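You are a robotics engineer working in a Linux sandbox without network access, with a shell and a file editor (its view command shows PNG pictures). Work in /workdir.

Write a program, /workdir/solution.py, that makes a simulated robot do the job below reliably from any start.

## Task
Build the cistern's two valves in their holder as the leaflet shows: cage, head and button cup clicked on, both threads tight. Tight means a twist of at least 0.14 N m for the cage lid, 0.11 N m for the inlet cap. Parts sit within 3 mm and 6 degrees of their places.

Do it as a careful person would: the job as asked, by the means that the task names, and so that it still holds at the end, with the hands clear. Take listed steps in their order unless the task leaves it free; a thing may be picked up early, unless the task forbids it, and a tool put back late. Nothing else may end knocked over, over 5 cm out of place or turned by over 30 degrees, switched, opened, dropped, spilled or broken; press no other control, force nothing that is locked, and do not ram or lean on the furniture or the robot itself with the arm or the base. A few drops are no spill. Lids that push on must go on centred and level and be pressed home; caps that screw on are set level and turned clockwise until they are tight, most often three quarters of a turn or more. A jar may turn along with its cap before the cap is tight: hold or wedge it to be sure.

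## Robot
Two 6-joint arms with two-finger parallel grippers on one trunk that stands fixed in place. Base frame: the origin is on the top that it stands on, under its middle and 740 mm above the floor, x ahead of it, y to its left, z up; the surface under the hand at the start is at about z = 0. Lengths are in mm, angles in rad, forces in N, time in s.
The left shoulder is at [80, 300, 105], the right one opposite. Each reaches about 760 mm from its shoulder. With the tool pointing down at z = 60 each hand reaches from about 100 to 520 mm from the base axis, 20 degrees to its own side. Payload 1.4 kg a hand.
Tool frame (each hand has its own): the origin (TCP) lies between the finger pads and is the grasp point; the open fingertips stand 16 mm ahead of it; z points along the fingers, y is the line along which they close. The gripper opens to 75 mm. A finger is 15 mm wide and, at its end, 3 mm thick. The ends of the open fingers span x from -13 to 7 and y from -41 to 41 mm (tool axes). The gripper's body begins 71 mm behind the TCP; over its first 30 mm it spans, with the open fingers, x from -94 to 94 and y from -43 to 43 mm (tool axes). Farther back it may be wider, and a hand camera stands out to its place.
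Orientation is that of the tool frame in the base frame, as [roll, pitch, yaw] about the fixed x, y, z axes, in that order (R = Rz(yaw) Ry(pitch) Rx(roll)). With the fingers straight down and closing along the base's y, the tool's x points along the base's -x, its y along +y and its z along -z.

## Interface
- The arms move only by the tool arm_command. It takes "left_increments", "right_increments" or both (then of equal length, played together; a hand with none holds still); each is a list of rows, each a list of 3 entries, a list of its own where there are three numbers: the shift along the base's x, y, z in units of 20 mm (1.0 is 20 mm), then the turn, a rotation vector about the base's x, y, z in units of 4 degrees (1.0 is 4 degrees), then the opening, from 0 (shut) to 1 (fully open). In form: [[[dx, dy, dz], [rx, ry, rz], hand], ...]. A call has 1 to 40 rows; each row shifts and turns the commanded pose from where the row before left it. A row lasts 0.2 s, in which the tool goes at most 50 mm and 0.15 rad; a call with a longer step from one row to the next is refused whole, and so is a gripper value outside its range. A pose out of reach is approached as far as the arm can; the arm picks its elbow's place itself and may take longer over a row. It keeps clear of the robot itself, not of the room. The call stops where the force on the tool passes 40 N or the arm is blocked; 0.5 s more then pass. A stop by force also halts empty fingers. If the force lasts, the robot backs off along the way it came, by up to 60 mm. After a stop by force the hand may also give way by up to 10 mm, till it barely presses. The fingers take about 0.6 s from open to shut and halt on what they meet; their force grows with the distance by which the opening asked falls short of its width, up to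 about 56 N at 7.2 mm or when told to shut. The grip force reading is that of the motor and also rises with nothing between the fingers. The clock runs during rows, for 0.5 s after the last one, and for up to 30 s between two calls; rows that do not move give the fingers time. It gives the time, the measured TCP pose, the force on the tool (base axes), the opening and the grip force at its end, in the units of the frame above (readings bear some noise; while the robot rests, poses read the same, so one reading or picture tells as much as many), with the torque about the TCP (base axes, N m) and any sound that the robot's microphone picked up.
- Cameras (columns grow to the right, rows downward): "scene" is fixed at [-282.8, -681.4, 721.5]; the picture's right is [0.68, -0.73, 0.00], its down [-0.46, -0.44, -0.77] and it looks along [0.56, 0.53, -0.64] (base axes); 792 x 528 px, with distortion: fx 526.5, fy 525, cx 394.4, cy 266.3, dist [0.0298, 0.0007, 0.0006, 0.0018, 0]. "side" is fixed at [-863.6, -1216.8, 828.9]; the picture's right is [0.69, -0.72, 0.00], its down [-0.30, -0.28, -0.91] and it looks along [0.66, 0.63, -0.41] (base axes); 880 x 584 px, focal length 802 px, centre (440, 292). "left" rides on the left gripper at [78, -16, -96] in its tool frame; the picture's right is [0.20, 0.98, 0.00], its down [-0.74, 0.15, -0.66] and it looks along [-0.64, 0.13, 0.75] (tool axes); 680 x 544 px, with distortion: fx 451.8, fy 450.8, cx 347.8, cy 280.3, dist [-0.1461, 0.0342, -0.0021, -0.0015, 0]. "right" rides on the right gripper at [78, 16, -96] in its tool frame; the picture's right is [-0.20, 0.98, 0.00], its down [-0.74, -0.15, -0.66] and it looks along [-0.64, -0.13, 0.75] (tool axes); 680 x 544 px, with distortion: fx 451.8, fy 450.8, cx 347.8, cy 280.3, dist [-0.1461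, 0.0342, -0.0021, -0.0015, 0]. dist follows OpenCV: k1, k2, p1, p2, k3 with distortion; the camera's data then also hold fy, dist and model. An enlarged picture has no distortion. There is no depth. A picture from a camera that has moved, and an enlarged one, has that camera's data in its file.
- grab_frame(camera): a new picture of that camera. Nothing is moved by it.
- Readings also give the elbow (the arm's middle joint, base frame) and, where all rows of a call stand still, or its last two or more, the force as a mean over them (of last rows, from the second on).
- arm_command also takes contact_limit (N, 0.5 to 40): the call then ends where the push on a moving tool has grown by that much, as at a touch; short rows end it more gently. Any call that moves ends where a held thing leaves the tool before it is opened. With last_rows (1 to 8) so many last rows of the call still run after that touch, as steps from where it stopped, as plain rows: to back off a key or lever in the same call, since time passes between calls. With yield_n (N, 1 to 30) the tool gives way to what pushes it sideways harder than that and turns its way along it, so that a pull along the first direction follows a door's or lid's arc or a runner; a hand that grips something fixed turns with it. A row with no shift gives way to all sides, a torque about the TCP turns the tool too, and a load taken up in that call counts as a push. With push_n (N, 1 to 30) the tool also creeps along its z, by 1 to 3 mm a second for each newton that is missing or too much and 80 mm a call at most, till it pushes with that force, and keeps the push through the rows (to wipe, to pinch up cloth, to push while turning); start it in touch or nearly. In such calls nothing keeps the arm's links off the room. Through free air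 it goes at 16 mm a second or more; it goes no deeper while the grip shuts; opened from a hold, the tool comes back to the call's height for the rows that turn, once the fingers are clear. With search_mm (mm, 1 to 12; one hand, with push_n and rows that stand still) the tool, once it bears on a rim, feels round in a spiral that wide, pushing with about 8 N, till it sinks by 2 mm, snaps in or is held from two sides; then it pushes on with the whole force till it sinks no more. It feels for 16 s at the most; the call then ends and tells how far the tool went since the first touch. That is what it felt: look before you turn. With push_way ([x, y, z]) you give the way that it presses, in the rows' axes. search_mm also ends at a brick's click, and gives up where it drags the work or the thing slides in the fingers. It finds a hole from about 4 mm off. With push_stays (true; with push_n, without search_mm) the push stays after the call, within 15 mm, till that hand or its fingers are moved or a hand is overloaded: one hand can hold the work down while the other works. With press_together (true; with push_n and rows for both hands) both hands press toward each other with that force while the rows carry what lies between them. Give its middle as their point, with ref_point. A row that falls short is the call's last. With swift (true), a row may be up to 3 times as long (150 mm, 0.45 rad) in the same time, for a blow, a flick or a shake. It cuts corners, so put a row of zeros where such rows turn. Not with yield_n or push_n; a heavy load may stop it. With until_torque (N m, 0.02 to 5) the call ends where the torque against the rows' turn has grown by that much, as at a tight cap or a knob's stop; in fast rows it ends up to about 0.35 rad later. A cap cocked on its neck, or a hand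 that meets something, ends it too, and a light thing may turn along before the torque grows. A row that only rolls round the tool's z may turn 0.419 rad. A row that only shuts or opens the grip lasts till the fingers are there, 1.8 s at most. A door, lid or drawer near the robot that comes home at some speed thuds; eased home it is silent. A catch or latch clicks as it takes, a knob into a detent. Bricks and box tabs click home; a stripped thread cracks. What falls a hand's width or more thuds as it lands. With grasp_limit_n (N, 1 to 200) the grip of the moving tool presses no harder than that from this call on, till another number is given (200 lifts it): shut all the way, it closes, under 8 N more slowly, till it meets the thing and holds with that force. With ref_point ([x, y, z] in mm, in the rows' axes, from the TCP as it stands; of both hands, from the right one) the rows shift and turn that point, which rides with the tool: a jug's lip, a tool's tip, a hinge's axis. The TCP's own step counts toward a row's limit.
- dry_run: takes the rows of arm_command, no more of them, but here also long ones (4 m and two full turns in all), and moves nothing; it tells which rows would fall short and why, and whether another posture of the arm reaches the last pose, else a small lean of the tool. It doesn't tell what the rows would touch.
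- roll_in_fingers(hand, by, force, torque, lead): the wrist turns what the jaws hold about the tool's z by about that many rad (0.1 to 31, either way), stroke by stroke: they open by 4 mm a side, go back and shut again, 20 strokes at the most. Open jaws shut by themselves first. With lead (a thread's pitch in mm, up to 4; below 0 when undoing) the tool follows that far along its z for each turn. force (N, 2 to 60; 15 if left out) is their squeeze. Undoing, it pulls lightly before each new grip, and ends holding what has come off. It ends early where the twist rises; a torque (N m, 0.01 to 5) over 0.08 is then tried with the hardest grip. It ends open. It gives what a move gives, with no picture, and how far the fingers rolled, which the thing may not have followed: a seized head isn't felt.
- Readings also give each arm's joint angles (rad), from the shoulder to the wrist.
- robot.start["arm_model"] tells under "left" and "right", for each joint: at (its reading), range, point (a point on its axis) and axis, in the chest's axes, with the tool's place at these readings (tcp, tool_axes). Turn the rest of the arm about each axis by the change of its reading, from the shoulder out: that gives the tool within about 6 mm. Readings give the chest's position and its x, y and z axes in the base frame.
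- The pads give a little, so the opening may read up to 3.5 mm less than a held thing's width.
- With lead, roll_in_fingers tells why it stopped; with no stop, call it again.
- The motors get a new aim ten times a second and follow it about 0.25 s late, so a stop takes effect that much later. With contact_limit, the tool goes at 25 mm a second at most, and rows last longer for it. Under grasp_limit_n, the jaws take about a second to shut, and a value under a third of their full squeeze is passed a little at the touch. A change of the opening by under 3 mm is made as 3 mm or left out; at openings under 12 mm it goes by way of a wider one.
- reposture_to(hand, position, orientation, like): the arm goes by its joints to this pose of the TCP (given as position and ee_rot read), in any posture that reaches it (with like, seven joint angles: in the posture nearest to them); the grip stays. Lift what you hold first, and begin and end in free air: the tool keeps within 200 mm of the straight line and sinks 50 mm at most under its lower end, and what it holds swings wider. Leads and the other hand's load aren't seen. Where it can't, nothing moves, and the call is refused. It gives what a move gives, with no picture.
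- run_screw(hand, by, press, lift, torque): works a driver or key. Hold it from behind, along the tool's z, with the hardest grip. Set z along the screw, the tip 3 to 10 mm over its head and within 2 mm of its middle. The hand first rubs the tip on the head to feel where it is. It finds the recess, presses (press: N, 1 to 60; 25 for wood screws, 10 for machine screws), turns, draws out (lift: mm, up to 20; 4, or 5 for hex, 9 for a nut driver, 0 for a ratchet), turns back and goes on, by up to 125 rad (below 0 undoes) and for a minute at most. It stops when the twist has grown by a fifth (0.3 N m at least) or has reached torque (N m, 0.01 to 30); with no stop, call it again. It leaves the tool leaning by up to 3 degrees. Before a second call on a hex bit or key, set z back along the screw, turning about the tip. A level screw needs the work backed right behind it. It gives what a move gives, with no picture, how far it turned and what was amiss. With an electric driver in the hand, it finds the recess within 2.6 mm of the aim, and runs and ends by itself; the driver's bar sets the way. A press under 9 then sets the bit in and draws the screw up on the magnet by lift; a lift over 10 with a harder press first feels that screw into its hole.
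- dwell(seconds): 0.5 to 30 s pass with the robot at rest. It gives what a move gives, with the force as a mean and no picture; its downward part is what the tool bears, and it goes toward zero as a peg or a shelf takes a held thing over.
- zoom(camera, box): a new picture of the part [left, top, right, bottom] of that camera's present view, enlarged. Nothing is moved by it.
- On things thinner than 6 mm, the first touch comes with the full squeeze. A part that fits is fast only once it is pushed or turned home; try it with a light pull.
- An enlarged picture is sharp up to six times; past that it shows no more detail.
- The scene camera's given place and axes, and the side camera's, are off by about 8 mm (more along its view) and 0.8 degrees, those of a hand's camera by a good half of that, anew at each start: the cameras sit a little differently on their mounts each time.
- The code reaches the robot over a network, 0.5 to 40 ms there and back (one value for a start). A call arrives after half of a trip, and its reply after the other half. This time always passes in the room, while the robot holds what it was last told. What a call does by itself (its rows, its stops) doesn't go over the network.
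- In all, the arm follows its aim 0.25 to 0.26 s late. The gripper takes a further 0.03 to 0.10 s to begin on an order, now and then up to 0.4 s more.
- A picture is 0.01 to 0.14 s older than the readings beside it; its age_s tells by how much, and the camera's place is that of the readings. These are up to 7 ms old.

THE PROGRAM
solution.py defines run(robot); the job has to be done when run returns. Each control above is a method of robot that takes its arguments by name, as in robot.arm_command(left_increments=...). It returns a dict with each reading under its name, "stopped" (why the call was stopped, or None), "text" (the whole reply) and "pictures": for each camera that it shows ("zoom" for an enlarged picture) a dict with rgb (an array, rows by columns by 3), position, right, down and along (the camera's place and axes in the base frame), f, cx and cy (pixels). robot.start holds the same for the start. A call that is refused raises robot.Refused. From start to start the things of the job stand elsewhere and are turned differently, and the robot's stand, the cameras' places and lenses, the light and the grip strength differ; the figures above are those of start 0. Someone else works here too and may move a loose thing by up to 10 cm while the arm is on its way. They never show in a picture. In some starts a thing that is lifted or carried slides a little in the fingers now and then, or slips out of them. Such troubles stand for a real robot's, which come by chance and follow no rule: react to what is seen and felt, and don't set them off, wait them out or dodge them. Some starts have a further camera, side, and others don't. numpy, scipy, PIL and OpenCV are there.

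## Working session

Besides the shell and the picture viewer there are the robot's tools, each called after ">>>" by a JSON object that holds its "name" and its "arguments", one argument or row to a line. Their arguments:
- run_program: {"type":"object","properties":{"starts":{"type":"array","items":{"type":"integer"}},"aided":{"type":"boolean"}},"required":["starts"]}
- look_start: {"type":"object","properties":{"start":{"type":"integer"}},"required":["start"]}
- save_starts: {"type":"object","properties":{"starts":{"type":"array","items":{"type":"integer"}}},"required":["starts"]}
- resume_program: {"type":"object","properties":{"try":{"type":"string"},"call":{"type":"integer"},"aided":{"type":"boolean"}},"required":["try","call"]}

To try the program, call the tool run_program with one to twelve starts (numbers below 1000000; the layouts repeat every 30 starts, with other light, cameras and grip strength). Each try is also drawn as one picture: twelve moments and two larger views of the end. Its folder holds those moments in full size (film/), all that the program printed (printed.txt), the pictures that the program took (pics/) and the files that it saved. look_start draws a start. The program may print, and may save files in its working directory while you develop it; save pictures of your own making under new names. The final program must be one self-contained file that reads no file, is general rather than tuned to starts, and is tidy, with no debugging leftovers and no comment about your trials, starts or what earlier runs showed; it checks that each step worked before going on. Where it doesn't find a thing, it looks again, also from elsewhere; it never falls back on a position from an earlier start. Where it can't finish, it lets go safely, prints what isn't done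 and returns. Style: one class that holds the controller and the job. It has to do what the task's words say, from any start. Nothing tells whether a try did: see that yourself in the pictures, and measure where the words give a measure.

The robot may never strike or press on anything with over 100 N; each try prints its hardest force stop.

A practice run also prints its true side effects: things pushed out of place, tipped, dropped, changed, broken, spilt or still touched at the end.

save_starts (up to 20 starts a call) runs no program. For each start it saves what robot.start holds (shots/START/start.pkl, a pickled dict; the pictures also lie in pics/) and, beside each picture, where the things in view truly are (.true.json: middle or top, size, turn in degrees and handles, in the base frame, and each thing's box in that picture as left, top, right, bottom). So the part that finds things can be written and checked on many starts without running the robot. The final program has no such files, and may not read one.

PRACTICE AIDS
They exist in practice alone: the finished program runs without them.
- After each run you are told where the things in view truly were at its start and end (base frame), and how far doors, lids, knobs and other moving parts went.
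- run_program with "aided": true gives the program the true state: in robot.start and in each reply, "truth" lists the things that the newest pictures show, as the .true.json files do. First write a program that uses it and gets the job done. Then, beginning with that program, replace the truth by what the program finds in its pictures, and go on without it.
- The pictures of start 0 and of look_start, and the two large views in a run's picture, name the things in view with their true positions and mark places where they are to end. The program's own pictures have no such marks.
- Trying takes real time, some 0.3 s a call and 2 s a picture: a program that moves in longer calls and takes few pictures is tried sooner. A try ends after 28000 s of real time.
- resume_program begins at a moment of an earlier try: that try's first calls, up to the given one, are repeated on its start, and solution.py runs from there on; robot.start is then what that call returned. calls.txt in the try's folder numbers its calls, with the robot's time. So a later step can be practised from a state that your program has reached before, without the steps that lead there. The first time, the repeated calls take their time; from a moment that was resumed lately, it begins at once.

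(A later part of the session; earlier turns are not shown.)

```bash
cd /workdir/src; cat 7_act.py
```

```text
    # ------------------------------------------------------------ handling

    def pick(self, name, plan):
        hand, thing = plan.hand, self.known[name]
        planned, step, on = thing.pose, STEPS[name], self.is_on(name, thing.pose)
        place = self.place_of(name) @ shift(0, 0, step.rise) if plan.rest is None else plan.rest
        outward = np.arctan2(*(place[:2, 3] - ARM_BASE[hand][:2])[::-1])
        later = shift(place[:3, 3] + (0, 0, 30)) @ leaning(outward, .7)
        self.make_way(hand, [later, plan.standoff, planned @ plan.hold], place[:3, 3])
        self.travel(hand, true_joints(hand, plan.standoff, self.errors[hand]), plan.opening)
        for within in (2.5, 1.):
            view = self.observe(hand)
            fit = view.fits.get(name)
            if within > 2 and fit and name == 'valve cage' and name in self.known and abs(planned[2, 2]) < .5:
                self.tell_ends(view, fit)
            if self.known.get(name) is not thing or norm(change(planned, thing.pose)[3:]) > 12:
                raise Setback('it is no longer where it was')
            if within > 2 and fit and quality(fit) < DOUBTED:
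                self.forget(name, mistrust=True)
                raise Setback('it does not look as expected')
            self.glide(hand, *unspun(thing.pose, planned) @ ([plan.bend, plan.hold] if within > 2 else [plan.hold]))
            if self.settle(hand, unspun(thing.pose, planned) @ plan.hold, within) > within + 2.5:
                self.shunned[hand].append(self.posture(hand))
                raise Setback('the hand does not get there')
        self.set_opening(hand, 0, grasp_limit_n=FIRM if on and step.joint == 'tight' else step.force)
        self.trace('gripped', self.width(hand), plan.width, self.reading[hand + '_grip_force'])
        if not self.grips(hand, name, plan.width):
            self.let_go(hand, plan.opening)
            self.forget(name)
            raise Setback('the fingers missed it')
        grip = inverse(self.tool(hand)) @ self.known[name].pose
        middle = apply(grip, (0, 0, apply(inverse(grip), pad_point(name))[2]))
        centred = middle * (1, 0, 1) + inverse(plan.hold)[:3, 3] * (0, 1, 0)
        level = twist([*np.cross(grip[:3, 2], unit(grip[:3, 2] * (1, 0, 1))), 0, 0, 0])
        self.take_hold(name, hand, plan.width, shift(centred) @ level @ shift(-middle) @ grip)
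        if not on:
            self.lift(LIFT)

    def take_hold(self, name, hand, width, grip):
        """Notes that the part now goes with the hand; the grip is its pose in the tool's frame."""
        self.held = SimpleNamespace(name=name, hand=hand, width=width, grip=grip, taken=grip, drag=0,
                                    origin=self.known.pop(name).pose)
        self.astray.discard(name)

    def grips(self, hand, name, width):
        return max(width - (8 if name in SOFT else 4), 1.2) < self.width(hand) < width + 3

    def lift(self, height):
        """Raises the held part by that height, or right off its place if it is on it, and measures it."""
        hand, step = self.held.hand, STEPS[self.held.name]
        x, y, z = (inverse(self.place_of(self.held.name)) @ self.held_pose())[:3, 3]
        if np.hypot(x, y) < 15:
            height = step.rise + ABOVE - z
        if height > 0:
            self.glide(hand, shift(0, 0, height) @ self.tool(hand), slack=15)
        self.measure_held()

    def let_go(self, hand, opening):
        """Opens the fingers and draws the hand back."""
        self.set_opening(hand, opening)
        self.held = None
        self.glide(hand, *self.way_out(hand, self.tool(hand), opening, self.room(hand))[1], slack=np.inf)

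    def height_on(self, place):
        """How high the held part is above a place."""
        return (inverse(place) @ self.held_pose())[2, 3]

    def carry_to(self, pose, within=None, pace=.4):
        """Moves the held part in a straight line, and settles it there if a tolerance is given."""
        hand, tool = self.held.hand, pose @ inverse(self.held.grip)
        self.glide(hand, tool, pace=pace)
        if within:
            self.settle(hand, tool, within, self.held.grip[:3, 3])

    def bear_on(self, place, force, moves=np.eye(4)[None], pace=.3):
        """Presses the held part down on its place, as high as it now stands, while it makes those moves."""
        poses = place @ shift(0, 0, self.height_on(place)) @ moves
        return self.press(self.held.hand, poses @ inverse(self.held.grip), force, self.held.grip[:3, 3], pace)

    def put_down(self, rest):
        name, hand = self.held.name, self.held.hand
        place, drop = self.plan_release(rest)
        tools = shift(0, 0, [drop, 10 + ABOVE]) @ place @ inverse(self.held.grip)
        self.make_way(hand, tools, place[:3, 3])
        self.travel(hand, true_joints(hand, tools[-1], self.errors[hand]))
        self.measure_held()
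        self.carry_to(shift(0, 0, 6 + drop) @ place, 1.5)
        self.carry_to(shift(0, 0, drop - 2) @ place, pace=.15)
        self.known[name] = self.add_thing(name, place, LYING if place[2, 2] < .99 else ON_PEG if name in PEGS else STANDING)
        self.let_go(hand, min(self.held.width + RELEASE + 6, FULL_OPENING))
        fit = self.observe(hand).fits.get(name)
        if place[2, 2] < .99 and name in self.known and fit and quality(fit) < TRACKED:      # it has toppled or rolled
            self.astray.add(name)
            self.forget(name)
            self.observe(hand)

    def loosen_stack(self, name):
        """The parts under this one have some play and may have moved; they are measured afresh."""
        for below in self.built:
            thing = self.known[below]
            if norm(thing.pose[:2, 3] - self.place_of(name)[:2, 3]) < 60:
                self.known[below] = self.add_thing(below, thing.pose, SETTLED)

    def bring_over(self, rim, rise):
        """Brings the held part high over its place, in view of the other hand. Gives its spin on the place, and the
        height at which it is to be let go."""
        name, hand = self.held.name, self.held.hand
        for again in range(3):
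            (place, drop), grip = self.plan_release(None), self.held.grip
            spin = inverse(self.place_of(name)) @ place
            tools = shift(0, 0, [rim + 3, drop, rise + ABOVE]) @ place @ inverse(grip)
            self.make_way(hand, tools, apply(place, (0, 0, rim + 3)), shape(name).radius, name in PEGS)
            self.travel(hand, true_joints(hand, tools[-1], self.errors[hand]))
            self.loosen_stack(name)
            part = self.measure_held(apply(place, (0, 0, rise + ABOVE - 5)))
            if norm(change(grip, self.held.grip)[:3]) < .12 and (part.hits > 1 or again):
                break
        return spin, drop

    def line_up(self, spin, height):
        """Brings the held part over its place until the pictures show it there; gives the place."""
        name = self.held.name
        for _ in range(3):
            self.carry_to(self.place_of(name) @ spin @ shift(0, 0, height), .9)
            part = self.measure_held(apply(self.place_of(name), (0, 0, height + 5))).pose
            off = change(np.eye(4), inverse(self.place_of(name) @ spin) @ part)
            if norm(off[3:5]) < 1.1 and norm(off[:3]) < .025:
                break
        return self.place_of(name) @ spin

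    def lower(self, place, rim, goal, near, force=0):
        """Lowers the held part past the rim of its place to the goal, or until it stops near that, with as much force
        as it needs. Where it catches on the rim, it is raised a little and tried slightly aside."""
        held, joint = self.held, STEPS[self.held.name].joint
        aside, tries, stalled, way, moved = place, 0, force > 0, self.rng.uniform(0, 7), 15
        wiggle = np.array([0, .06, 0, -.06, 0] if joint == 'peg' else [0])
        while (height := self.height_on(place)) > goal + .7:
            at_rim = height > rim - 6
            stride = 0 if stalled else min(5 if abs(height - rim) < 6 else min(15, 3 + 1.3 * moved), height - goal + 2)
            if stalled:
                self.bear_on(aside, force, turn('z', wiggle * (1 + tries / 3) if at_rim else [0]))
            elif force:
                self.bear_on(aside, force, shift(0, 0, [-stride / 2, -stride]))
            else:
                self.carry_to(aside @ shift(0, 0, height - stride), pace=.15)
            x, y, z = (inverse(place) @ self.held_pose())[:3, 3]
            self.trace('  lower', force, np.array([x, y, z]), self.width(held.hand))
            moved = height - z
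            stalled, short = moved < 1.5, stride - moved
            if np.hypot(x, y) > 6 + force / 4 + max(short, 0) / 2:
                return False
            if not stalled:
                force = 0 if at_rim else min(max(force + short / 2, 0), 28) * (force > 0)
                held.drag = force
            elif z < goal + near and (force or not at_rim):
                break
            elif force < (8 if at_rim else 28 if joint in ('tight', 'slid') else 12):
                force += 4
            elif tries == 4 or not at_rim:
                return False
            else:
                aside = place @ shift(apply(turn('z', way + 2.4 * tries), (.5 + .3 * tries, 0, 0)))
                self.bear_on(place, 0)
                self.carry_to(aside @ shift(0, 0, rim + 3), 1)
                tries, force, stalled = tries + 1, 0, False
        return True

    def press_home(self, place):
        """Presses the held part ever harder: till it clicks if it is to, else well beyond the force it slides with."""
        name, drag = self.held.name, self.held.drag
        for force in np.arange(drag + 4.5, 36 if STEPS[name].joint == 'click' else min(drag + 10, 33), 4):
            if name in self.fastened or not self.bear_on(place, force):
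                break
            self.trace('  press', force, self.height_on(place), np.array(self.reading[self.held.hand + '_ft_force']))
        self.bear_on(place, 2)

    def perch_seal(self):
        """Sets the held seal on the tip of its rod, where it sticks."""
        rise = STEPS[self.held.name].rise
        spin, drop = self.bring_over(rise, rise)
        self.carry_to(self.line_up(spin, rise + 4) @ shift(0, 0, drop), pace=.15)
        self.release(self.locate)

    def is_perched(self, name):
        """Is this the seal, and is it on its rod but not so far down that the rod is through it?"""
        step, pose = STEPS[name], self.known[name].pose
        return step.joint == 'tight' and self.is_on(name, pose) and (pose - self.place_of(name))[2, 3] > step.rise - 14

    def start_seal(self, name):
        """Pushes the perched seal down until the rod is through it. A grip would squash it, so the flat fronts of the
        open fingers bear on its flange, which also sets it level."""
        rise, opening, seal = STEPS[name].rise, 27, self.known[name].pose
        holds = turn('z', SPINS) @ shift(0, 0, 8.8) @ leaning(0, np.pi / 2) @ shift(0, 0, -3)
        tools = self.place_of(name) @ shift(0, 0, [rise, rise + 30, rise - 30])[:, None] @ holds
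        costs = np.array([self.strain(hand, tools, opening, pack(self.scenery(name)), force=18).max(0) for hand in HANDS])
        costs += 10 * abs(tools[0, :, :3, 1] @ seal[:3, 2]) + self.rng.uniform(0, .01 + self.boldness, costs.shape)
        if not np.isfinite(costs.min()):
            raise Setback('no hand can push it')
        side, spin = np.unravel_index(costs.argmin(), costs.shape)
        hand, hold = HANDS[side], holds[spin]
        self.trace('start seal', hand, costs.min(), (inverse(self.place_of(name)) @ seal)[:3, 2:].T)
        self.make_way(hand, tools[:, spin], seal[:3, 3])
        self.travel(hand, true_joints(hand, tools[1, spin], self.errors[hand]), opening)
        self.loosen_stack(name)
        for above in (10, 2):
            self.observe(hand)
            if name not in self.known:
                raise Setback('it is no longer where it was')
            place = self.place_of(name)
            over = shift(0, 0, apply(inverse(place) @ self.known[name].pose, circle(21, 0)[:, :3])[:, 2].max() + above)
            self.glide(hand, place @ over @ hold)
            self.settle(hand, place @ over @ hold, 1.2)
        self.take_hold(name, hand, opening - RELEASE, inverse(hold))
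        self.lower(place, np.inf, rise - 20, 0, 4)
        self.bear_on(place, 0)
        self.release(self.locate)

    def set_on(self):
        """Brings the held part to its place and lowers it there. Gives the place and the height to let go at."""
        name, step = self.held.name, STEPS[self.held.name]
        rim = PEG_LENGTH if step.joint == 'peg' else step.rise
        near = {'click': 7, 'thread': 14}.get(step.joint, 2 if name in GASKETS else 3.5)
        if self.is_on(name, self.held_pose()):
            place = unspun(self.place_of(name), self.held_pose())
            hold = inverse(self.place_of(name)) @ place @ inverse(self.held.grip)
            _, (drop,) = self.placing(self.held.hand, name, None, hold[None], self.held.width)
            self.lower(place, rim, drop, near, 4 * (step.joint == 'tight'))
            return place, drop
        for _ in range(2):
            spin, drop = self.bring_over(rim, step.rise)
            place = self.line_up(spin, step.rise + 4)
            if rim < step.rise:
                place = self.line_up(spin, rim + 4)
            if self.lower(place, rim, drop, near):
                return place, drop
            self.bear_on(place, 0)
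            self.carry_to(place @ shift(0, 0, step.rise + ABOVE))
            self.watching[other_hand(self.held.hand)], self.boldness = None, self.boldness + 1
        raise Setback('it does not go on')

    def insert(self):
        joint = STEPS[self.held.name].joint
        if joint == 'tight' and not self.is_on(self.held.name, self.held_pose()):
            return self.perch_seal()
        place, drop = self.set_on()
        if joint == 'thread':
            self.screw_on()
        else:
            if joint in ('peg', 'click', 'tight') or joint == 'slid' and self.held.drag and not drop:
                self.press_home(place)
            if not drop or self.held.drag:
                self.bear_on(place, 0)
        self.trace('down', self.height_on(place), drop)
        self.release(self.check)

    def release(self, check):
        """Lets go of the held part on its place and checks it there in that way."""
        name, hand = self.held.name, self.held.hand
        self.loosen_stack(name)
        place = unspun(self.place_of(name), self.held_pose())
        self.last_seen[name] = SimpleNamespace(name=name, pose=place @ shift(0, 0, max(self.height_on(place), 0)))
        self.let_go(hand, min(self.held.width + RELEASE, FULL_OPENING))
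        if not check(name):
            raise Setback('it does not show on its place')

    def twist_on(self):
        """The torque with which the held part resists a clockwise turn, along with the joints' friction."""
        hand = self.held.hand
        lever = (self.tool(hand) - self.held_pose())[:3, 3] / 1000
        return (self.reading[hand + '_moment'] + np.cross(lever, self.reading[hand + '_ft_force']))[2]

    def regrip(self, tools):
        """Lets go of the cap, swings the fingers round it through those poses and takes it again."""
        held, hand = self.held, self.held.hand
        place = unspun(self.place_of(held.name), self.held_pose())
        self.bear_on(place, 0)
        raised = shift(0, 0, max(self.height_on(place), 0))
        self.set_opening(hand, held.width + RELEASE)
        self.press(hand, raised @ tools, 0, (0, 0, 0), 1)
        self.settle(hand, raised @ tools[-1], 1.6)
        self.set_opening(hand, 0, grasp_limit_n=STEPS[held.name].force)
        held.grip = held.taken = inverse(self.tool(hand)) @ unspun(place @ raised, self.held_pose())
        if not self.grips(hand, held.name, held.width):
            raise Setback('the fingers missed it')

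    def turn_cap(self, way, most):
        """Turns the held cap in strokes by at most that angle, clockwise if the way is -1. Tells whether it got tight:
        whether the twist has risen over that of the free run by much more than is asked, or by well more for long."""
        name, hand = self.held.name, self.held.hand
        place, spins = unspun(self.place_of(name), self.held_pose()), turn('z', way * np.arange(-20, 21) * .1)
        tools = place @ spins @ inverse(self.held.grip)
        room = pack(self.scenery() + solids_of(name, place))
        free = np.isfinite(self.strain(hand, shift(0, 0, 2) @ tools, self.held.width + RELEASE, room))
        last = 20 + min(np.cumprod(free[21:]).sum(), 16)
        first = max(20 - np.cumprod(free[19::-1]).sum(), last - 22)
        if last - first < 4:
            raise Setback('there is no room to turn it')
        self.make_way(hand, tools[[20, *range(first, last, 4), last]], place[:3, 3])
        now, twists, rise, tight = 20, self.twists.setdefault(name, []), np.zeros(1), False
        while most > 0 and not tight:
            if last - now < 2:
                self.regrip(tools[first:now][::-1])
                now = first
            stride, force = (2, 1) if rise[-1] > .05 else (4, 3 * (way < 0))
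            stride = min(stride, last - now)
            self.bear_on(place, force, spins[now + 1:now + stride + 1], 1)
            now, most = now + stride, most - stride * .1
            if way < 0:
                twists.append(self.twist_on())
                rise = np.array(twists) - (np.median(twists[:25]) if len(twists) > 8 else FREE_TWIST)
                tight = any(rise[-n:].sum() > n * times * TIGHT[name] for n, times in ((2, 1.7), (4, 1.3), (14, 1.05)))
        if abs(now - 20) > 1:
            self.regrip(tools[np.linspace(now, 20, abs(now - 20) + 1, dtype=int)[1:]])
        return tight

    def screw_on(self):
        """Screws the held cap tight. If it jams on the way it is cocked, and is screwed off again."""
        name = self.held.name
        self.checkpoint('thread ' + name)
        tight = self.turn_cap(-1, 25)
        self.trace('twists', name, len(self.twists[name]), np.median(self.twists[name][:25]), np.round(self.twists[name][-15:], 2).tolist())
        self.bear_on(unspun(self.place_of(name), self.held_pose()), 0)
        self.loosen_stack(name)
        self.measure_held(apply(self.place_of(name), shape(name).middle))
        if self.height_on(self.place_of(name)) > 3.2:
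            self.turn_cap(1, 7)
            del self.twists[name]
            self.lift(0)
            raise Setback('the thread does not take')
        if tight:
            self.fastened.add(name)

    def fit_askew(self, views, name, place):
        """For each view, the best fit of a part that may sit high, aside or tilted on its place."""
        step, model = STEPS[name], shape(name)
        x, y, z = np.mgrid[-12:12.1:3, -12:12.1:3, 0:step.rise + 9:3].reshape(3, -1)
        tilts = twist(np.vstack([circle(tilt, 0) * (1, 1, 0, 0, 0, 0) for tilt in (.1, .35, .65)]))
        poses = ((place @ shift(model.middle) @ shift(x, y, z))[:, None] @ tilts @ shift(-model.middle)).reshape(-1, 4, 4)
        score = sum(rank_poses(view, name, poses, matching(view, name)) for view in views)
        return [max(filter(None, (self.fit_afresh(view, name, pose, 4, True) for pose in poses[np.argsort(-score)[:24:4]])),
                    key=quality, default=None) for view in views]

    def locate(self, name):
        """Tells whether the part shows on its place or rod, and notes it there."""
        step, model = STEPS[name], shape(name)
        place = unspun(self.place_of(name), self.last_seen[name].pose)
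        spot = apply(place, model.middle + (0, 0, (self.last_seen[name].pose - place)[2, 3] / 2))
        views = [self.watch(hand, spot if self.watching[hand] else None) for hand in HANDS]
        heights = np.arange(3.5, step.rise + 3, 3.5)
        fits = [best_fit(lambda start: fit_shape(view, name, start, shift(apply(start, model.middle)), BUILT_IN,
                                                 self.obstacles()), view, place, (2.5,), heights) for view in views]
        self.trace('check', *[fit and quality(fit) for fit in fits])
        needed, sigma = TRACKED, BUILT_IN
        if not any(fit and quality(fit) >= needed for fit in fits):
            needed, sigma, fits = FOUND, LOOSE, self.fit_askew(views, name, place)
            self.trace('askew', *[fit and quality(fit) for fit in fits])
        best = max(filter(None, fits), key=lambda fit: quality(fit) * (.5 + fit.share), default=None)
        for view, fit in zip(views, fits):
            view.fits[name] = fit
        if not best or quality(best) < needed:
            return False
        self.known[name] = thing = self.add_thing(name, best.pose, sigma)
        del self.last_seen[name]
        for view, fit in zip(views, fits):
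            if fit and quality(fit) >= TRACKED and norm(change(fit.pose, best.pose)[3:]) < 4:
                self.add_sighting(view, thing, fit)
        self.adjust(views[0])
        self.play[views[1].shot.hand] = views[1].shot.play
        self.trace('  off', change(np.eye(4), unspun(inverse(self.place_of(name)) @ thing.pose, np.eye(4))))
        return True

    def check(self, name):
        """Locates the part on its place. It counts as built in only if it is right down and fast."""
        if not self.locate(name):
            return False
        off = change(np.eye(4), unspun(inverse(self.place_of(name)) @ self.known[name].pose, np.eye(4)))
        if off[5] + shape(name).radius * norm(off[:2]) > (2.6 if name in GASKETS else 3) or norm(off[3:5]) > 2.8:
            raise Setback('it is not right down')
        if STEPS[name].joint in ('click', 'thread') and name not in self.fastened:
            raise Setback('it is not fast')
        self.built.append(name)
        return True

    def expect_on_place(self, name):
        self.last_seen[name] = SimpleNamespace(name=name, pose=self.place_of(name))

    def find(self, name):
        """Looks for a part all over the table. If it was let go on its place, that is first checked from two new
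        sides; if it is not there, it has fallen and may lie any way up."""
        seen = self.last_seen.get(name)
        if seen and STEPS[name].on in self.known and norm((seen.pose - self.place_of(name))[:2, 3]) < 20:
            spot = apply(seen.pose, shape(name).middle)
            self.boldness, self.watching = self.boldness + 1, dict.fromkeys(HANDS)
            for hand in HANDS:
                self.make_way(other_hand(hand), [self.tool(other_hand(hand))], spot)
            if name in self.known or self.check(name):
                return
            self.astray.add(name)
            self.suspect(spot, 150, 4)
        self.survey([name, 'holder'], 14)
        if name not in self.known:
            if name in self.astray and STEPS[name].on in self.known:
                self.expect_on_place(name)
            self.astray.add(name)
            self.decoys.clear()
            raise Setback('it is nowhere to be seen')

    # ------------------------------------------------------------ the job

    def leave_start(self):
        for hand in HANDS:
            self.observe(hand)
            x, y, z = self.read_pose(hand)[:3, 3]
            q = joints(hand, shift([x - 10, x - 40], y, [z + 35, z + 125]) @ leaning(0, [.2, .6]))
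            self.send(hand, np.clip(q, JOINT_MIN + .06, JOINT_MAX - .06))

    def still_holds(self):
        """Checks that the held part is still between the fingers; if not, it is to be looked for under them."""
        held = self.held
        self.call('dwell', seconds=1)
        if not self.grips(held.hand, held.name, held.width):
            self.astray.add(held.name)
            self.suspect(self.held_pose()[:3, 3], 150, 4)
            self.suspect(held.origin[:3, 3], 100, 2)
            if norm((self.held_pose() - self.place_of(held.name))[:2, 3]) < 30:
                self.expect_on_place(held.name)
            self.held = None
        return self.held is not None

    def back_off(self):
        """Draws empty hands away from what they are close to."""
        for hand in HANDS:
            room, opening = self.room(hand), self.width(hand)
            if not self.load(hand) and self.gap(hand, self.posture(hand)[None], [opening], room)[0] < 12:
                cost, way = self.way_out(hand, self.tool(hand), opening, room)
                self.glide(hand, *(way if np.isfinite(cost) else [shift(0, 0, 12) @ self.tool(hand)]), slack=np.inf)

    def set_aside(self):
        """Puts the held part down wherever its hold allows."""
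        origin = self.held.origin
        for rest in self.free_rests(self.held.name, origin) + [origin]:
            try:
                self.plan_release(rest)
            except Setback:
                continue
            return self.put_down(rest)
        raise Setback('there is no place to put it down')

    def build_in(self, name):
        setbacks = self.boldness = 0
        for _ in range(2 * SETBACKS + 8):
            if name in self.built or setbacks > SETBACKS:
                break
            try:
                if setbacks:
                    self.back_off()
                if self.held and self.is_on(name, self.held_pose()):
                    self.release(self.check)
                elif self.held and self.still_holds():
                    self.lift(15)
                    if setbacks % 2:
                        self.insert()
                    else:
                        self.set_aside()
                elif name not in self.known or 'holder' not in self.known:
                    self.find(name)
                elif self.is_perched(name):
                    self.start_seal(name)
                else:
                    plan = self.plan(name)
                    self.trace('plan', name, plan)
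                    self.pick(name, plan)
                    if plan.rest is None:
                        self.insert()
                    else:
                        self.put_down(plan.rest)
            except Setback as setback:
                self.trace('SETBACK', name, setback)
                setbacks, self.boldness = setbacks + 1, self.boldness + .3
        if name not in self.built:
            raise Setback(f'the {name} could not be built in')

    def withdraw(self):
        """Takes both hands up and back from the work."""
        self.back_off()
        for hand in HANDS:
            pool = self.viewpoints[hand]
            home = np.add(ARM_BASE[hand], (200, 0, 350))
            self.take_post(hand, pool.q, norm(pool.cameras[:, :3, 3] - home) + travel_distance(pool.q, self.posture(hand)) / 5)

    def empty_hand(self):
        """Lets go of a part that could not be built in, where it cannot fall."""
        held = self.held
        if held and not self.is_on(held.name, self.held_pose()):
            with suppress(Setback):
                return self.set_aside()
            self.send(held.hand, self.posture_for(held.hand, shift(0, 0, [-20, -40, -60]) @ self.tool(held.hand)), contact_limit=6)

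    def look_round(self):
        """Finds the holder and the parts. What does not show now is searched for again when its turn comes."""
        with suppress(Setback):
            self.leave_start()
        with suppress(Setback):
            self.survey(self.missing(), 36)

    def build(self):
        try:
            for name in STEPS:
                self.build_in(name)
        except Setback as setback:
            print(f'Stopped: {setback}. Not done:', ', '.join(name for name in STEPS if name not in self.built))
            self.trace('NOT DONE', setback)
            with suppress(Setback):
                self.empty_hand()
        with suppress(Setback):
            if self.held:
                self.let_go(self.held.hand, min(self.held.width + RELEASE, FULL_OPENING))
        with suppress(Setback):
            self.withdraw()


def run(robot):
    builder = ValveBuilder(robot)
    builder.look_round()
    builder.build()
```

```bash
cd /workdir/src; cat 5_see.py | head -290
```

```text
    # ------------------------------------------------------------ seeing

    def take_view(self, hand, around=None):
        """A new picture of that hand's camera, placed by the arm's present calibration. With 'around', it is the
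        enlarged surroundings of that point as a watching hand sees them."""
        if around is None:
            picture = self.call('grab_frame', camera=hand)['pictures'][hand]
        else:
            picture = self.call('zoom', camera=hand, box=self.zoom_box(hand, around))['pictures']['zoom']
        view = make_view(picture, np.median(self.tables[hand][:25], 0))
        self.tables[hand].append(view.table)
        view.shot = self.watching[hand] or SimpleNamespace(hand=hand, q=joints(hand, view.pose @ self.stated_mount[hand]),
                                                           play=self.play[hand], index=None)
        mask = finger_mask(view, self.mount[hand], self.width(hand))
        (x0, y0), (x1, y1) = project(view, apply(self.mount[hand], [(6, -30, -56), (6, 30, -56)]))
        rows, columns = np.ogrid[:mask.shape[0], :mask.shape[1]]
        mask[rows > y0 + (columns - x0) * (y1 - y0) / (x1 - x0)] = 1
        view.fingers = cv2.dilate(mask, np.ones((int(view.f / 50),) * 2, np.uint8)) > 0
        other = other_hand(hand)
        middles, table, frames = self.spheres(other, self.posture(other), self.width(other))
        view.arm = np.c_[apply(self.tool(other) @ inverse(frames[-1]), middles), table[:, 3]]
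        self.place_view(view)
        return view

    def zoom_box(self, hand, point):
        lens = self.robot.start['pictures'][hand]
        x, y, z = apply(self.mount[hand] @ inverse(self.tool(hand)), point)
        squared = (x * x + y * y) / (z * z)
        scale = lens['f'] / z * (1 + lens['dist'][0] * squared + lens['dist'][1] * squared ** 2)
        size = np.array(lens['rgb'].shape[1::-1])
        half = size / 2 * np.clip(.28 * lens['f'] / z, 1 / 6, .9)
        middle = np.clip(np.array([x, y]) * scale + (lens['cx'], lens['cy']), half, size - half)
        return [int(edge) for edge in np.r_[middle - half, middle + half]]

    def place_view(self, view):
        shot = view.shot
        view.tool = changed(true_pose(shot.hand, shot.q, self.errors[shot.hand]), shot.play)
        view.pose = view.tool @ inverse(self.mount[shot.hand])

    def add_thing(self, name, pose, sigma):
        """Notes a thing at a new place; sigma tells how far it may be from there (about its middle)."""
        thing = SimpleNamespace(name=name, pose=pose, prior=pose, sigma=np.array(sigma, float), index=len(self.things),
                                hits=0, misses=0, quality=0)
        self.things.append(thing)
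        return thing

    def note(self, view, thing, relative, offset, spread):
        """Keeps a measurement of a thing's pose in the camera's frame; offset and spread are about its middle."""
        if view.shot.index is None:
            view.shot.index = len(self.shots)
            self.shots.append(view.shot)
        self.sightings.append((view.shot.index, thing.index, relative @ shift(shape(thing.name).middle), offset,
                               np.linalg.inv(np.linalg.cholesky(spread))))

    def add_sighting(self, view, thing, fit):
        model = shape(thing.name)
        carry = adjoint(shift(model.middle))
        spread = np.linalg.inv(carry.T @ fit.information @ carry * .5 + np.diag([1e-2] * 3 + [1e-6] * 3))
        floor = np.diag([(.15 / max(model.radius, model.height / 2)) ** 2] * 3 + [.15 ** 2] * 3)
        sight = inverse(fit.relative)[:3, 3] - model.middle
        size = .15 if thing.name in self.known else 1 if thing.name in SOFT else .3
        floor[3:, 3:] += np.outer(sight, sight) * (size / model.radius) ** 2
        self.note(view, thing, fit.relative, spread @ carry.T @ fit.pull * .5, spread + floor)
        thing.hits, thing.misses, thing.quality = thing.hits + 1, 0, max(thing.quality, quality(fit))

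    def adjust(self, view):
        """Brings the arms' errors and the things' poses into best agreement with all sightings so far."""
        shot, thing, seen, offset, whiten = (np.array(column) for column in zip(*self.sightings))
        side = np.array([HANDS.index(s.hand) for s in self.shots])
        q, count, size = np.array([s.q for s in self.shots]), len(shot), len(ARM_ERRORS)
        middles = shift([shape(t.name).middle for t in self.things])
        period = np.array([shape(t.name).period for t in self.things])[thing]
        priors = np.array([t.prior for t in self.things])
        axes = adjoint(heading(priors))
        mounts = inverse(np.array([self.mount[hand] for hand in HANDS]))[side[shot]]
        sigma = np.r_[ARM_ERRORS, ARM_ERRORS, np.ravel([t.sigma for t in self.things]), np.tile(PLAY, len(q))]

        def spread_over(values, columns, total):
            return sparse.bsr_matrix((values, columns, np.arange(count + 1)), shape=(6 * count, total * values.shape[2]))

        for _ in range(4):
            tools = np.zeros((size + 1, len(q), 4, 4))
            for i, hand in enumerate(HANDS):
                varied = self.errors[hand] + np.r_[np.zeros((1, size)), np.diag(ARM_ERRORS) * .01]
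                tools[:, side == i] = true_pose(hand, q[side == i], varied[:, None])
            by_error = np.moveaxis(change(tools[:1], tools[1:]), 0, -1) / (ARM_ERRORS * .01)
            play = np.array([s.play for s in self.shots])
            poses = np.array([t.pose for t in self.things]) @ middles
            tool = changed(tools[0], play)[shot]
            back = inverse(tool @ mounts @ seen)
            d = back @ poses[thing]
            spin = np.where(period, wrap(np.arctan2(d[:, 1, 0], d[:, 0, 0]), period + 1e-9), offset[:, 2])
            residual = (whiten @ (np.c_[-d[:, 1, 2], d[:, 0, 2], spin, d[:, :3, 3]] - offset)[..., None])[..., 0]
            weight = 1 / np.sqrt(1 + (residual ** 2).sum(1) / 20)
            by_thing, by_tool = (whiten * weight[:, None, None] @ adjoint(back @ shift(p[:, :3, 3]))
                                 for p in (poses[thing], tool))
            jacobian = sparse.hstack([spread_over(-by_tool @ by_error[shot], side[shot], 2),
                                      spread_over(by_thing @ axes[thing], thing, len(self.things)),
                                      spread_over(-by_tool, shot, len(q))]).tocsr() @ sparse.diags(sigma)
            moved = change(priors @ middles, poses)[:, None] @ axes
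            state = np.r_[self.errors['left'], self.errors['right'], moved.ravel(), play.ravel()] / sigma
            step = sigma * spsolve((jacobian.T @ jacobian + sparse.identity(len(sigma))).tocsc(),
                                   -jacobian.T @ (residual * weight[:, None]).ravel() - state)
            for i, hand in enumerate(HANDS):
                self.errors[hand] = self.errors[hand] + step[i * size:(i + 1) * size]
            step = step[2 * size:].reshape(-1, 6)
            for t, pose in zip(self.things, changed(poses, (axes @ step[:len(poses), :, None])[..., 0]) @ inverse(middles)):
                t.pose = pose if shape(t.name).period else unspun(pose, t.prior)
            for s, e in zip(self.shots, step[len(poses):]):
                s.play = s.play + e
            if norm(step[:, 3:]).max() < .6:
                break
        self.play[view.shot.hand] = view.shot.play
        self.place_view(view)

    def obstacles(self):
        """The things that can hide others."""
        things = list(self.known.values())
        if self.held:
            things.append(SimpleNamespace(name=self.held.name, pose=self.held_pose()))
        if self.leaflet:
            things.append(SimpleNamespace(name='leaflet', pose=self.known['holder'].pose @ self.leaflet.place
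                                          @ turn('y', LEAFLET_LEAN)))
        return things

    def doubt(self, view):
        """How far off, in mm, a known thing may appear in that picture."""
        if view.shot.index is not None:
            return 4
        return 5 + 30 / (1 + sum(s.hand == view.shot.hand for s in self.shots)) ** 1.5

    def fit_near(self, view, name, pose, doubt, loose=False):
        tilt = .2 if loose else .015 + doubt / 800
        sigma = (tilt, tilt, .2 if loose or shape(name).period else tilt, doubt, doubt, 8 if loose else doubt / 2)
        return fit_shape(view, name, pose, shift(apply(pose, shape(name).middle)), sigma, self.obstacles())

    def fit_afresh(self, view, name, pose, doubt, loose):
        """Fits a thing whose pose is only roughly known."""
        fit = self.fit_near(view, name, pose, doubt, loose)
        if fit and loose and .25 < quality(fit) < .8:
            pivots = shift(0, 0, np.array([.23, .5, .9]) * shape(name).height)[:, None]
            tilts = twist(np.mgrid[-.3:.31:.03, -.3:.31:.03].reshape(2, -1).T @ np.eye(2, 6))
            poses = (fit.pose @ pivots @ tilts @ inverse(pivots)).reshape(-1, 4, 4)
            score = rank_poses(view, name, poses, matching(view, name))
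            for _ in range(3):
                start = poses[score.argmax()]
                score[norm(poses[:, :3, 2] - start[:3, 2]) < .12] = 0
                fit = max(fit, self.fit_near(view, name, start, doubt, loose) or fit, key=quality)
            fit = best_fit(lambda start: self.fit_near(view, name, start, doubt, loose), view, fit.pose, (), (-12, -6, 6, 12))
        if fit and name in PEGS and quality(fit) > .4:
            fit = best_spin(lambda start: self.fit_near(view, name, start, 5, loose), fit)
        return fit

    def track(self, view, thing):
        """Fits a known thing where it is expected."""
        name, pose, model, doubt = thing.name, thing.pose, shape(thing.name), self.doubt(view)
        if not thing.hits and name not in self.built:
            doubt = 16
        points = apply(inverse(view.pose) @ pose, model.edges[::9, :3])
        within = pixels_at(view.fingers.view(np.uint8), project(view, points), 2) < 2
        if not (within & (points[:, 2] > 60) & (points[:, 2] < 1.3 * view.f)).any():
            return None
        if doubt > 6:
            steps = np.mgrid[-doubt:doubt + .1:2, -doubt:doubt + .1:2].reshape(2, -1).T
            poses = shift(steps @ view.pose[:3, :2].T) @ pose
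            score = rank_poses(view, name, poses, matching(view, name))
            pose = poses[(score - .003 * norm(steps)).argmax()]
        fit, loose = self.fit_near(view, name, pose, doubt), may_lean(name, pose)
        if fit and name not in self.built and (not thing.hits or loose and quality(fit) < SURE):
            fit = max(fit, self.fit_afresh(view, name, pose, max(doubt, 8), loose) or fit, key=quality)
        return fit

    def follow(self, view):
        """Measures the known things anew; gives the fits, good or bad, by name."""
        fits, waiting = {}, list(self.known.values())
        for needed in (FOUND, TRACKED)[self.doubt(view) < 6:]:
            count = len(self.sightings)
            for thing in waiting:
                fits[thing.name] = fit = self.track(view, thing)
                if fit and quality(fit) >= needed:
                    if quality(fit) > FOUND and needed < FOUND and norm(fit.pose[:3, 2] - thing.pose[:3, 2]) > .08:
                        thing = self.known[thing.name] = self.add_thing(thing.name, fit.pose, LOOSE)
                    self.add_sighting(view, thing, fit)
            waiting = [thing for thing in waiting if fits[thing.name] and quality(fits[thing.name]) < needed]
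            if len(self.sightings) > count:
                self.adjust(view)
        return {name: fit for name, fit in fits.items() if fit}

    def tell_ends(self, view, fit):
        """From afar the ends of the lying cage look alike; this turns it round if a close view speaks for that."""
        pose = self.known[fit.name].pose
        turned = [self.fit_near(view, fit.name, pose @ shift(0, 0, top) @ turn('y', np.pi), 6)
                  for _, top, _ in drums(fit.name)]
        best = max(filter(None, [fit, *turned]), key=lambda f: f.support)
        if best.rim > .7 and best.support > fit.support + .04 * len(fit.uv):
            self.known[fit.name] = self.add_thing(fit.name, best.pose, LOOSE)

    def forget(self, name, mistrust=False):
        """A thing is no longer where it was; the place is still kept off until it is found again. If what was seen
        there is mistrusted, only a sure sighting will bring it back."""
        self.last_seen[name] = self.known.pop(name)
        self.decoys += [self.last_seen[name]] * mistrust
        self.suspect(self.last_seen[name].pose[:3, 3], 150, 4)

    def missing(self):
        return [name for name in ('holder', *BLOCKS, *PARTS)
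                if name not in self.known and not (self.held and self.held.name == name)]

    def observe(self, hand):
        """Takes a picture, measures the known things in it anew and searches it for the missing ones."""
        view = self.take_view(hand)
        view.fits = self.follow(view)
        for name, fit in view.fits.items():
            if fit.share > .7 and quality(fit) < DOUBTED and name not in ('holder', *self.built) and view.shot.index is not None:
                self.known[name].misses += 1 + (fit.filled < .15)
                if self.known[name].misses > 1:
                    self.forget(name)
        if not self.held:
            for group in (['holder'], BLOCKS, PARTS):
                if group is not BLOCKS or 'holder' in self.known:       # an end of the holder looks like a block
                    self.search(view, [name for name in self.missing() if name in group])
        return view

    def proposals(self, view, name, match, state, level):
        """The poses, resting on a level face, that best explain the matching pixels."""
        model, rest = shape(name), shift(0, 0, level) @ rests(name)[state]
        tilted = abs(rest[2, 2]) < .99
        big = model.colour == 'wood' or tilted and model.height > 60
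        pixels = np.mgrid[0:match.shape[1]:8 if big else 4, 0:match.shape[0]:8 if big else 4].reshape(2, -1).T
        size = int(min(model.radius, 12 if big else 30) * 2.5)
        pixels = pixels[cv2.blur(np.nan_to_num(match), (size, size))[pixels[:, 1], pixels[:, 0]] > (.4 if big else .1)]
        rays = np.c_[(pixels - view.centre) / view.f, np.ones(len(pixels))] @ view.pose[:3, :3].T
        depth = (apply(rest, model.middle)[2] - view.pose[2, 3]) / np.minimum(rays[:, 2], -1e-6)
        spots = (view.pose[:3, 3] + rays * depth[:, None])[(depth > 80) & (depth < 600)] * (1, 1, 0)
        spots = spots[self.on_table(spots, min(model.radius, 28))]
        spots = spots[self.level_at(spots) == level]
        cells = np.rint(spots / (12 if name == 'holder' else 5 if big else 2))
        spots = spots[np.unique(cells @ (1e4, 1, 0), return_index=True)[1]]
        angles = np.radians(np.arange(-70, 71, 5) if name == 'holder' else np.arange(0, 90, 10) if name in BLOCKS
                            else np.arange(0, 360, 7.5 if big else 20) if tilted else [0])
        poses = (shift(spots[::len(spots) * len(angles) // 30000 + 1])[:, None] @ (turn('z', angles) @ rest)).reshape(-1, 4, 4)
        score = rank_poses(view, name, poses, match) if len(poses) else np.zeros(1)
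        for _ in range(6 if name == 'holder' else 3):
            if score.max() < .3:
                break
            pose = poses[score.argmax()]
            middle = apply(pose, model.middle)
            score[(norm(apply(poses, model.middle) - middle) < min(model.radius, 30)) & (poses[:, :3, 2] @ pose[:3, 2] > 0)] = 0
            if big:
                x, y, angle = np.mgrid[-8:8.1:2, -8:8.1:2, -.08:.081:.02].reshape(3, -1)
                nearby = shift(middle) @ shift(x, y, 0) @ turn('z', angle) @ shift(-middle) @ pose
                pose = nearby[rank_poses(view, name, nearby, match).argmax()]
            yield pose

    def level_at(self, spots):
        """The height of the face that a thing would rest on at each spot: the table's, the holder's or a block's."""
        level = np.zeros(len(spots))
        for thing in (self.known[name] for name in ('holder', *BLOCKS) if name in self.known):
            box, = shape(thing.name).boxes
            level[(abs(apply(inverse(thing.pose), spots) - box[:3])[:, :2] < box[3:5]).all(1)] = shape(thing.name).height
        return level

    def on_table(self, spots, radius=0):
        """Which spots lie where the job's things of that radius can be."""
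        ok = (spots[:, 0] > -20) & (spots[:, 0] < 900) & (abs(spots[:, 1]) < 850)
        if 'holder' in self.known:
            spots = apply(inverse(self.known['holder'].pose), spots)
            ok &= (abs(spots[:, 1]) < 620) & (spots[:, 0] > -480) & (spots[:, 0] < 385)
        if self.leaflet:
            x, y, _ = apply(inverse(self.leaflet.place), spots).T
            ok &= (x < 5 - .8 * radius) | (abs(y) > LEAFLET_WIDTH / 2)
        return ok

    def search(self, view, names):
        """Looks for things whose place is not known and notes those that match well."""
        unknown = view.fingers.astype(np.uint8)
        for thing in self.known.values():
            points = apply(inverse(view.pose) @ thing.pose, shape(thing.name).edges[::5, :3])
            if points[:, 2].min() > 30 and (thing.name in PARTS or set(names) & set(BLOCKS)):
                cv2.fillConvexPoly(unknown, np.int32(cv2.convexHull(np.float32(project(view, points)))), 1)
        fits = []
        for name in names:
            match = colour_map(view, shape(name).colour) * (1 - unknown)
            if name != 'holder':            # floor, wall and furniture are broader than any part
                small = cv2.resize(np.uint8(match > .5), None, fx=.25, fy=.25, interpolation=cv2.INTER_NEAREST)
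                broad = cv2.morphologyEx(small, cv2.MORPH_OPEN, np.ones((45, 45), np.uint8), borderValue=0)
                match *= 1 - cv2.resize(broad, match.shape[::-1], interpolation=cv2.INTER_NEAREST)
            if match.sum() < 150:
                continue
            match = np.where(unknown, np.float32('nan'), match)
```

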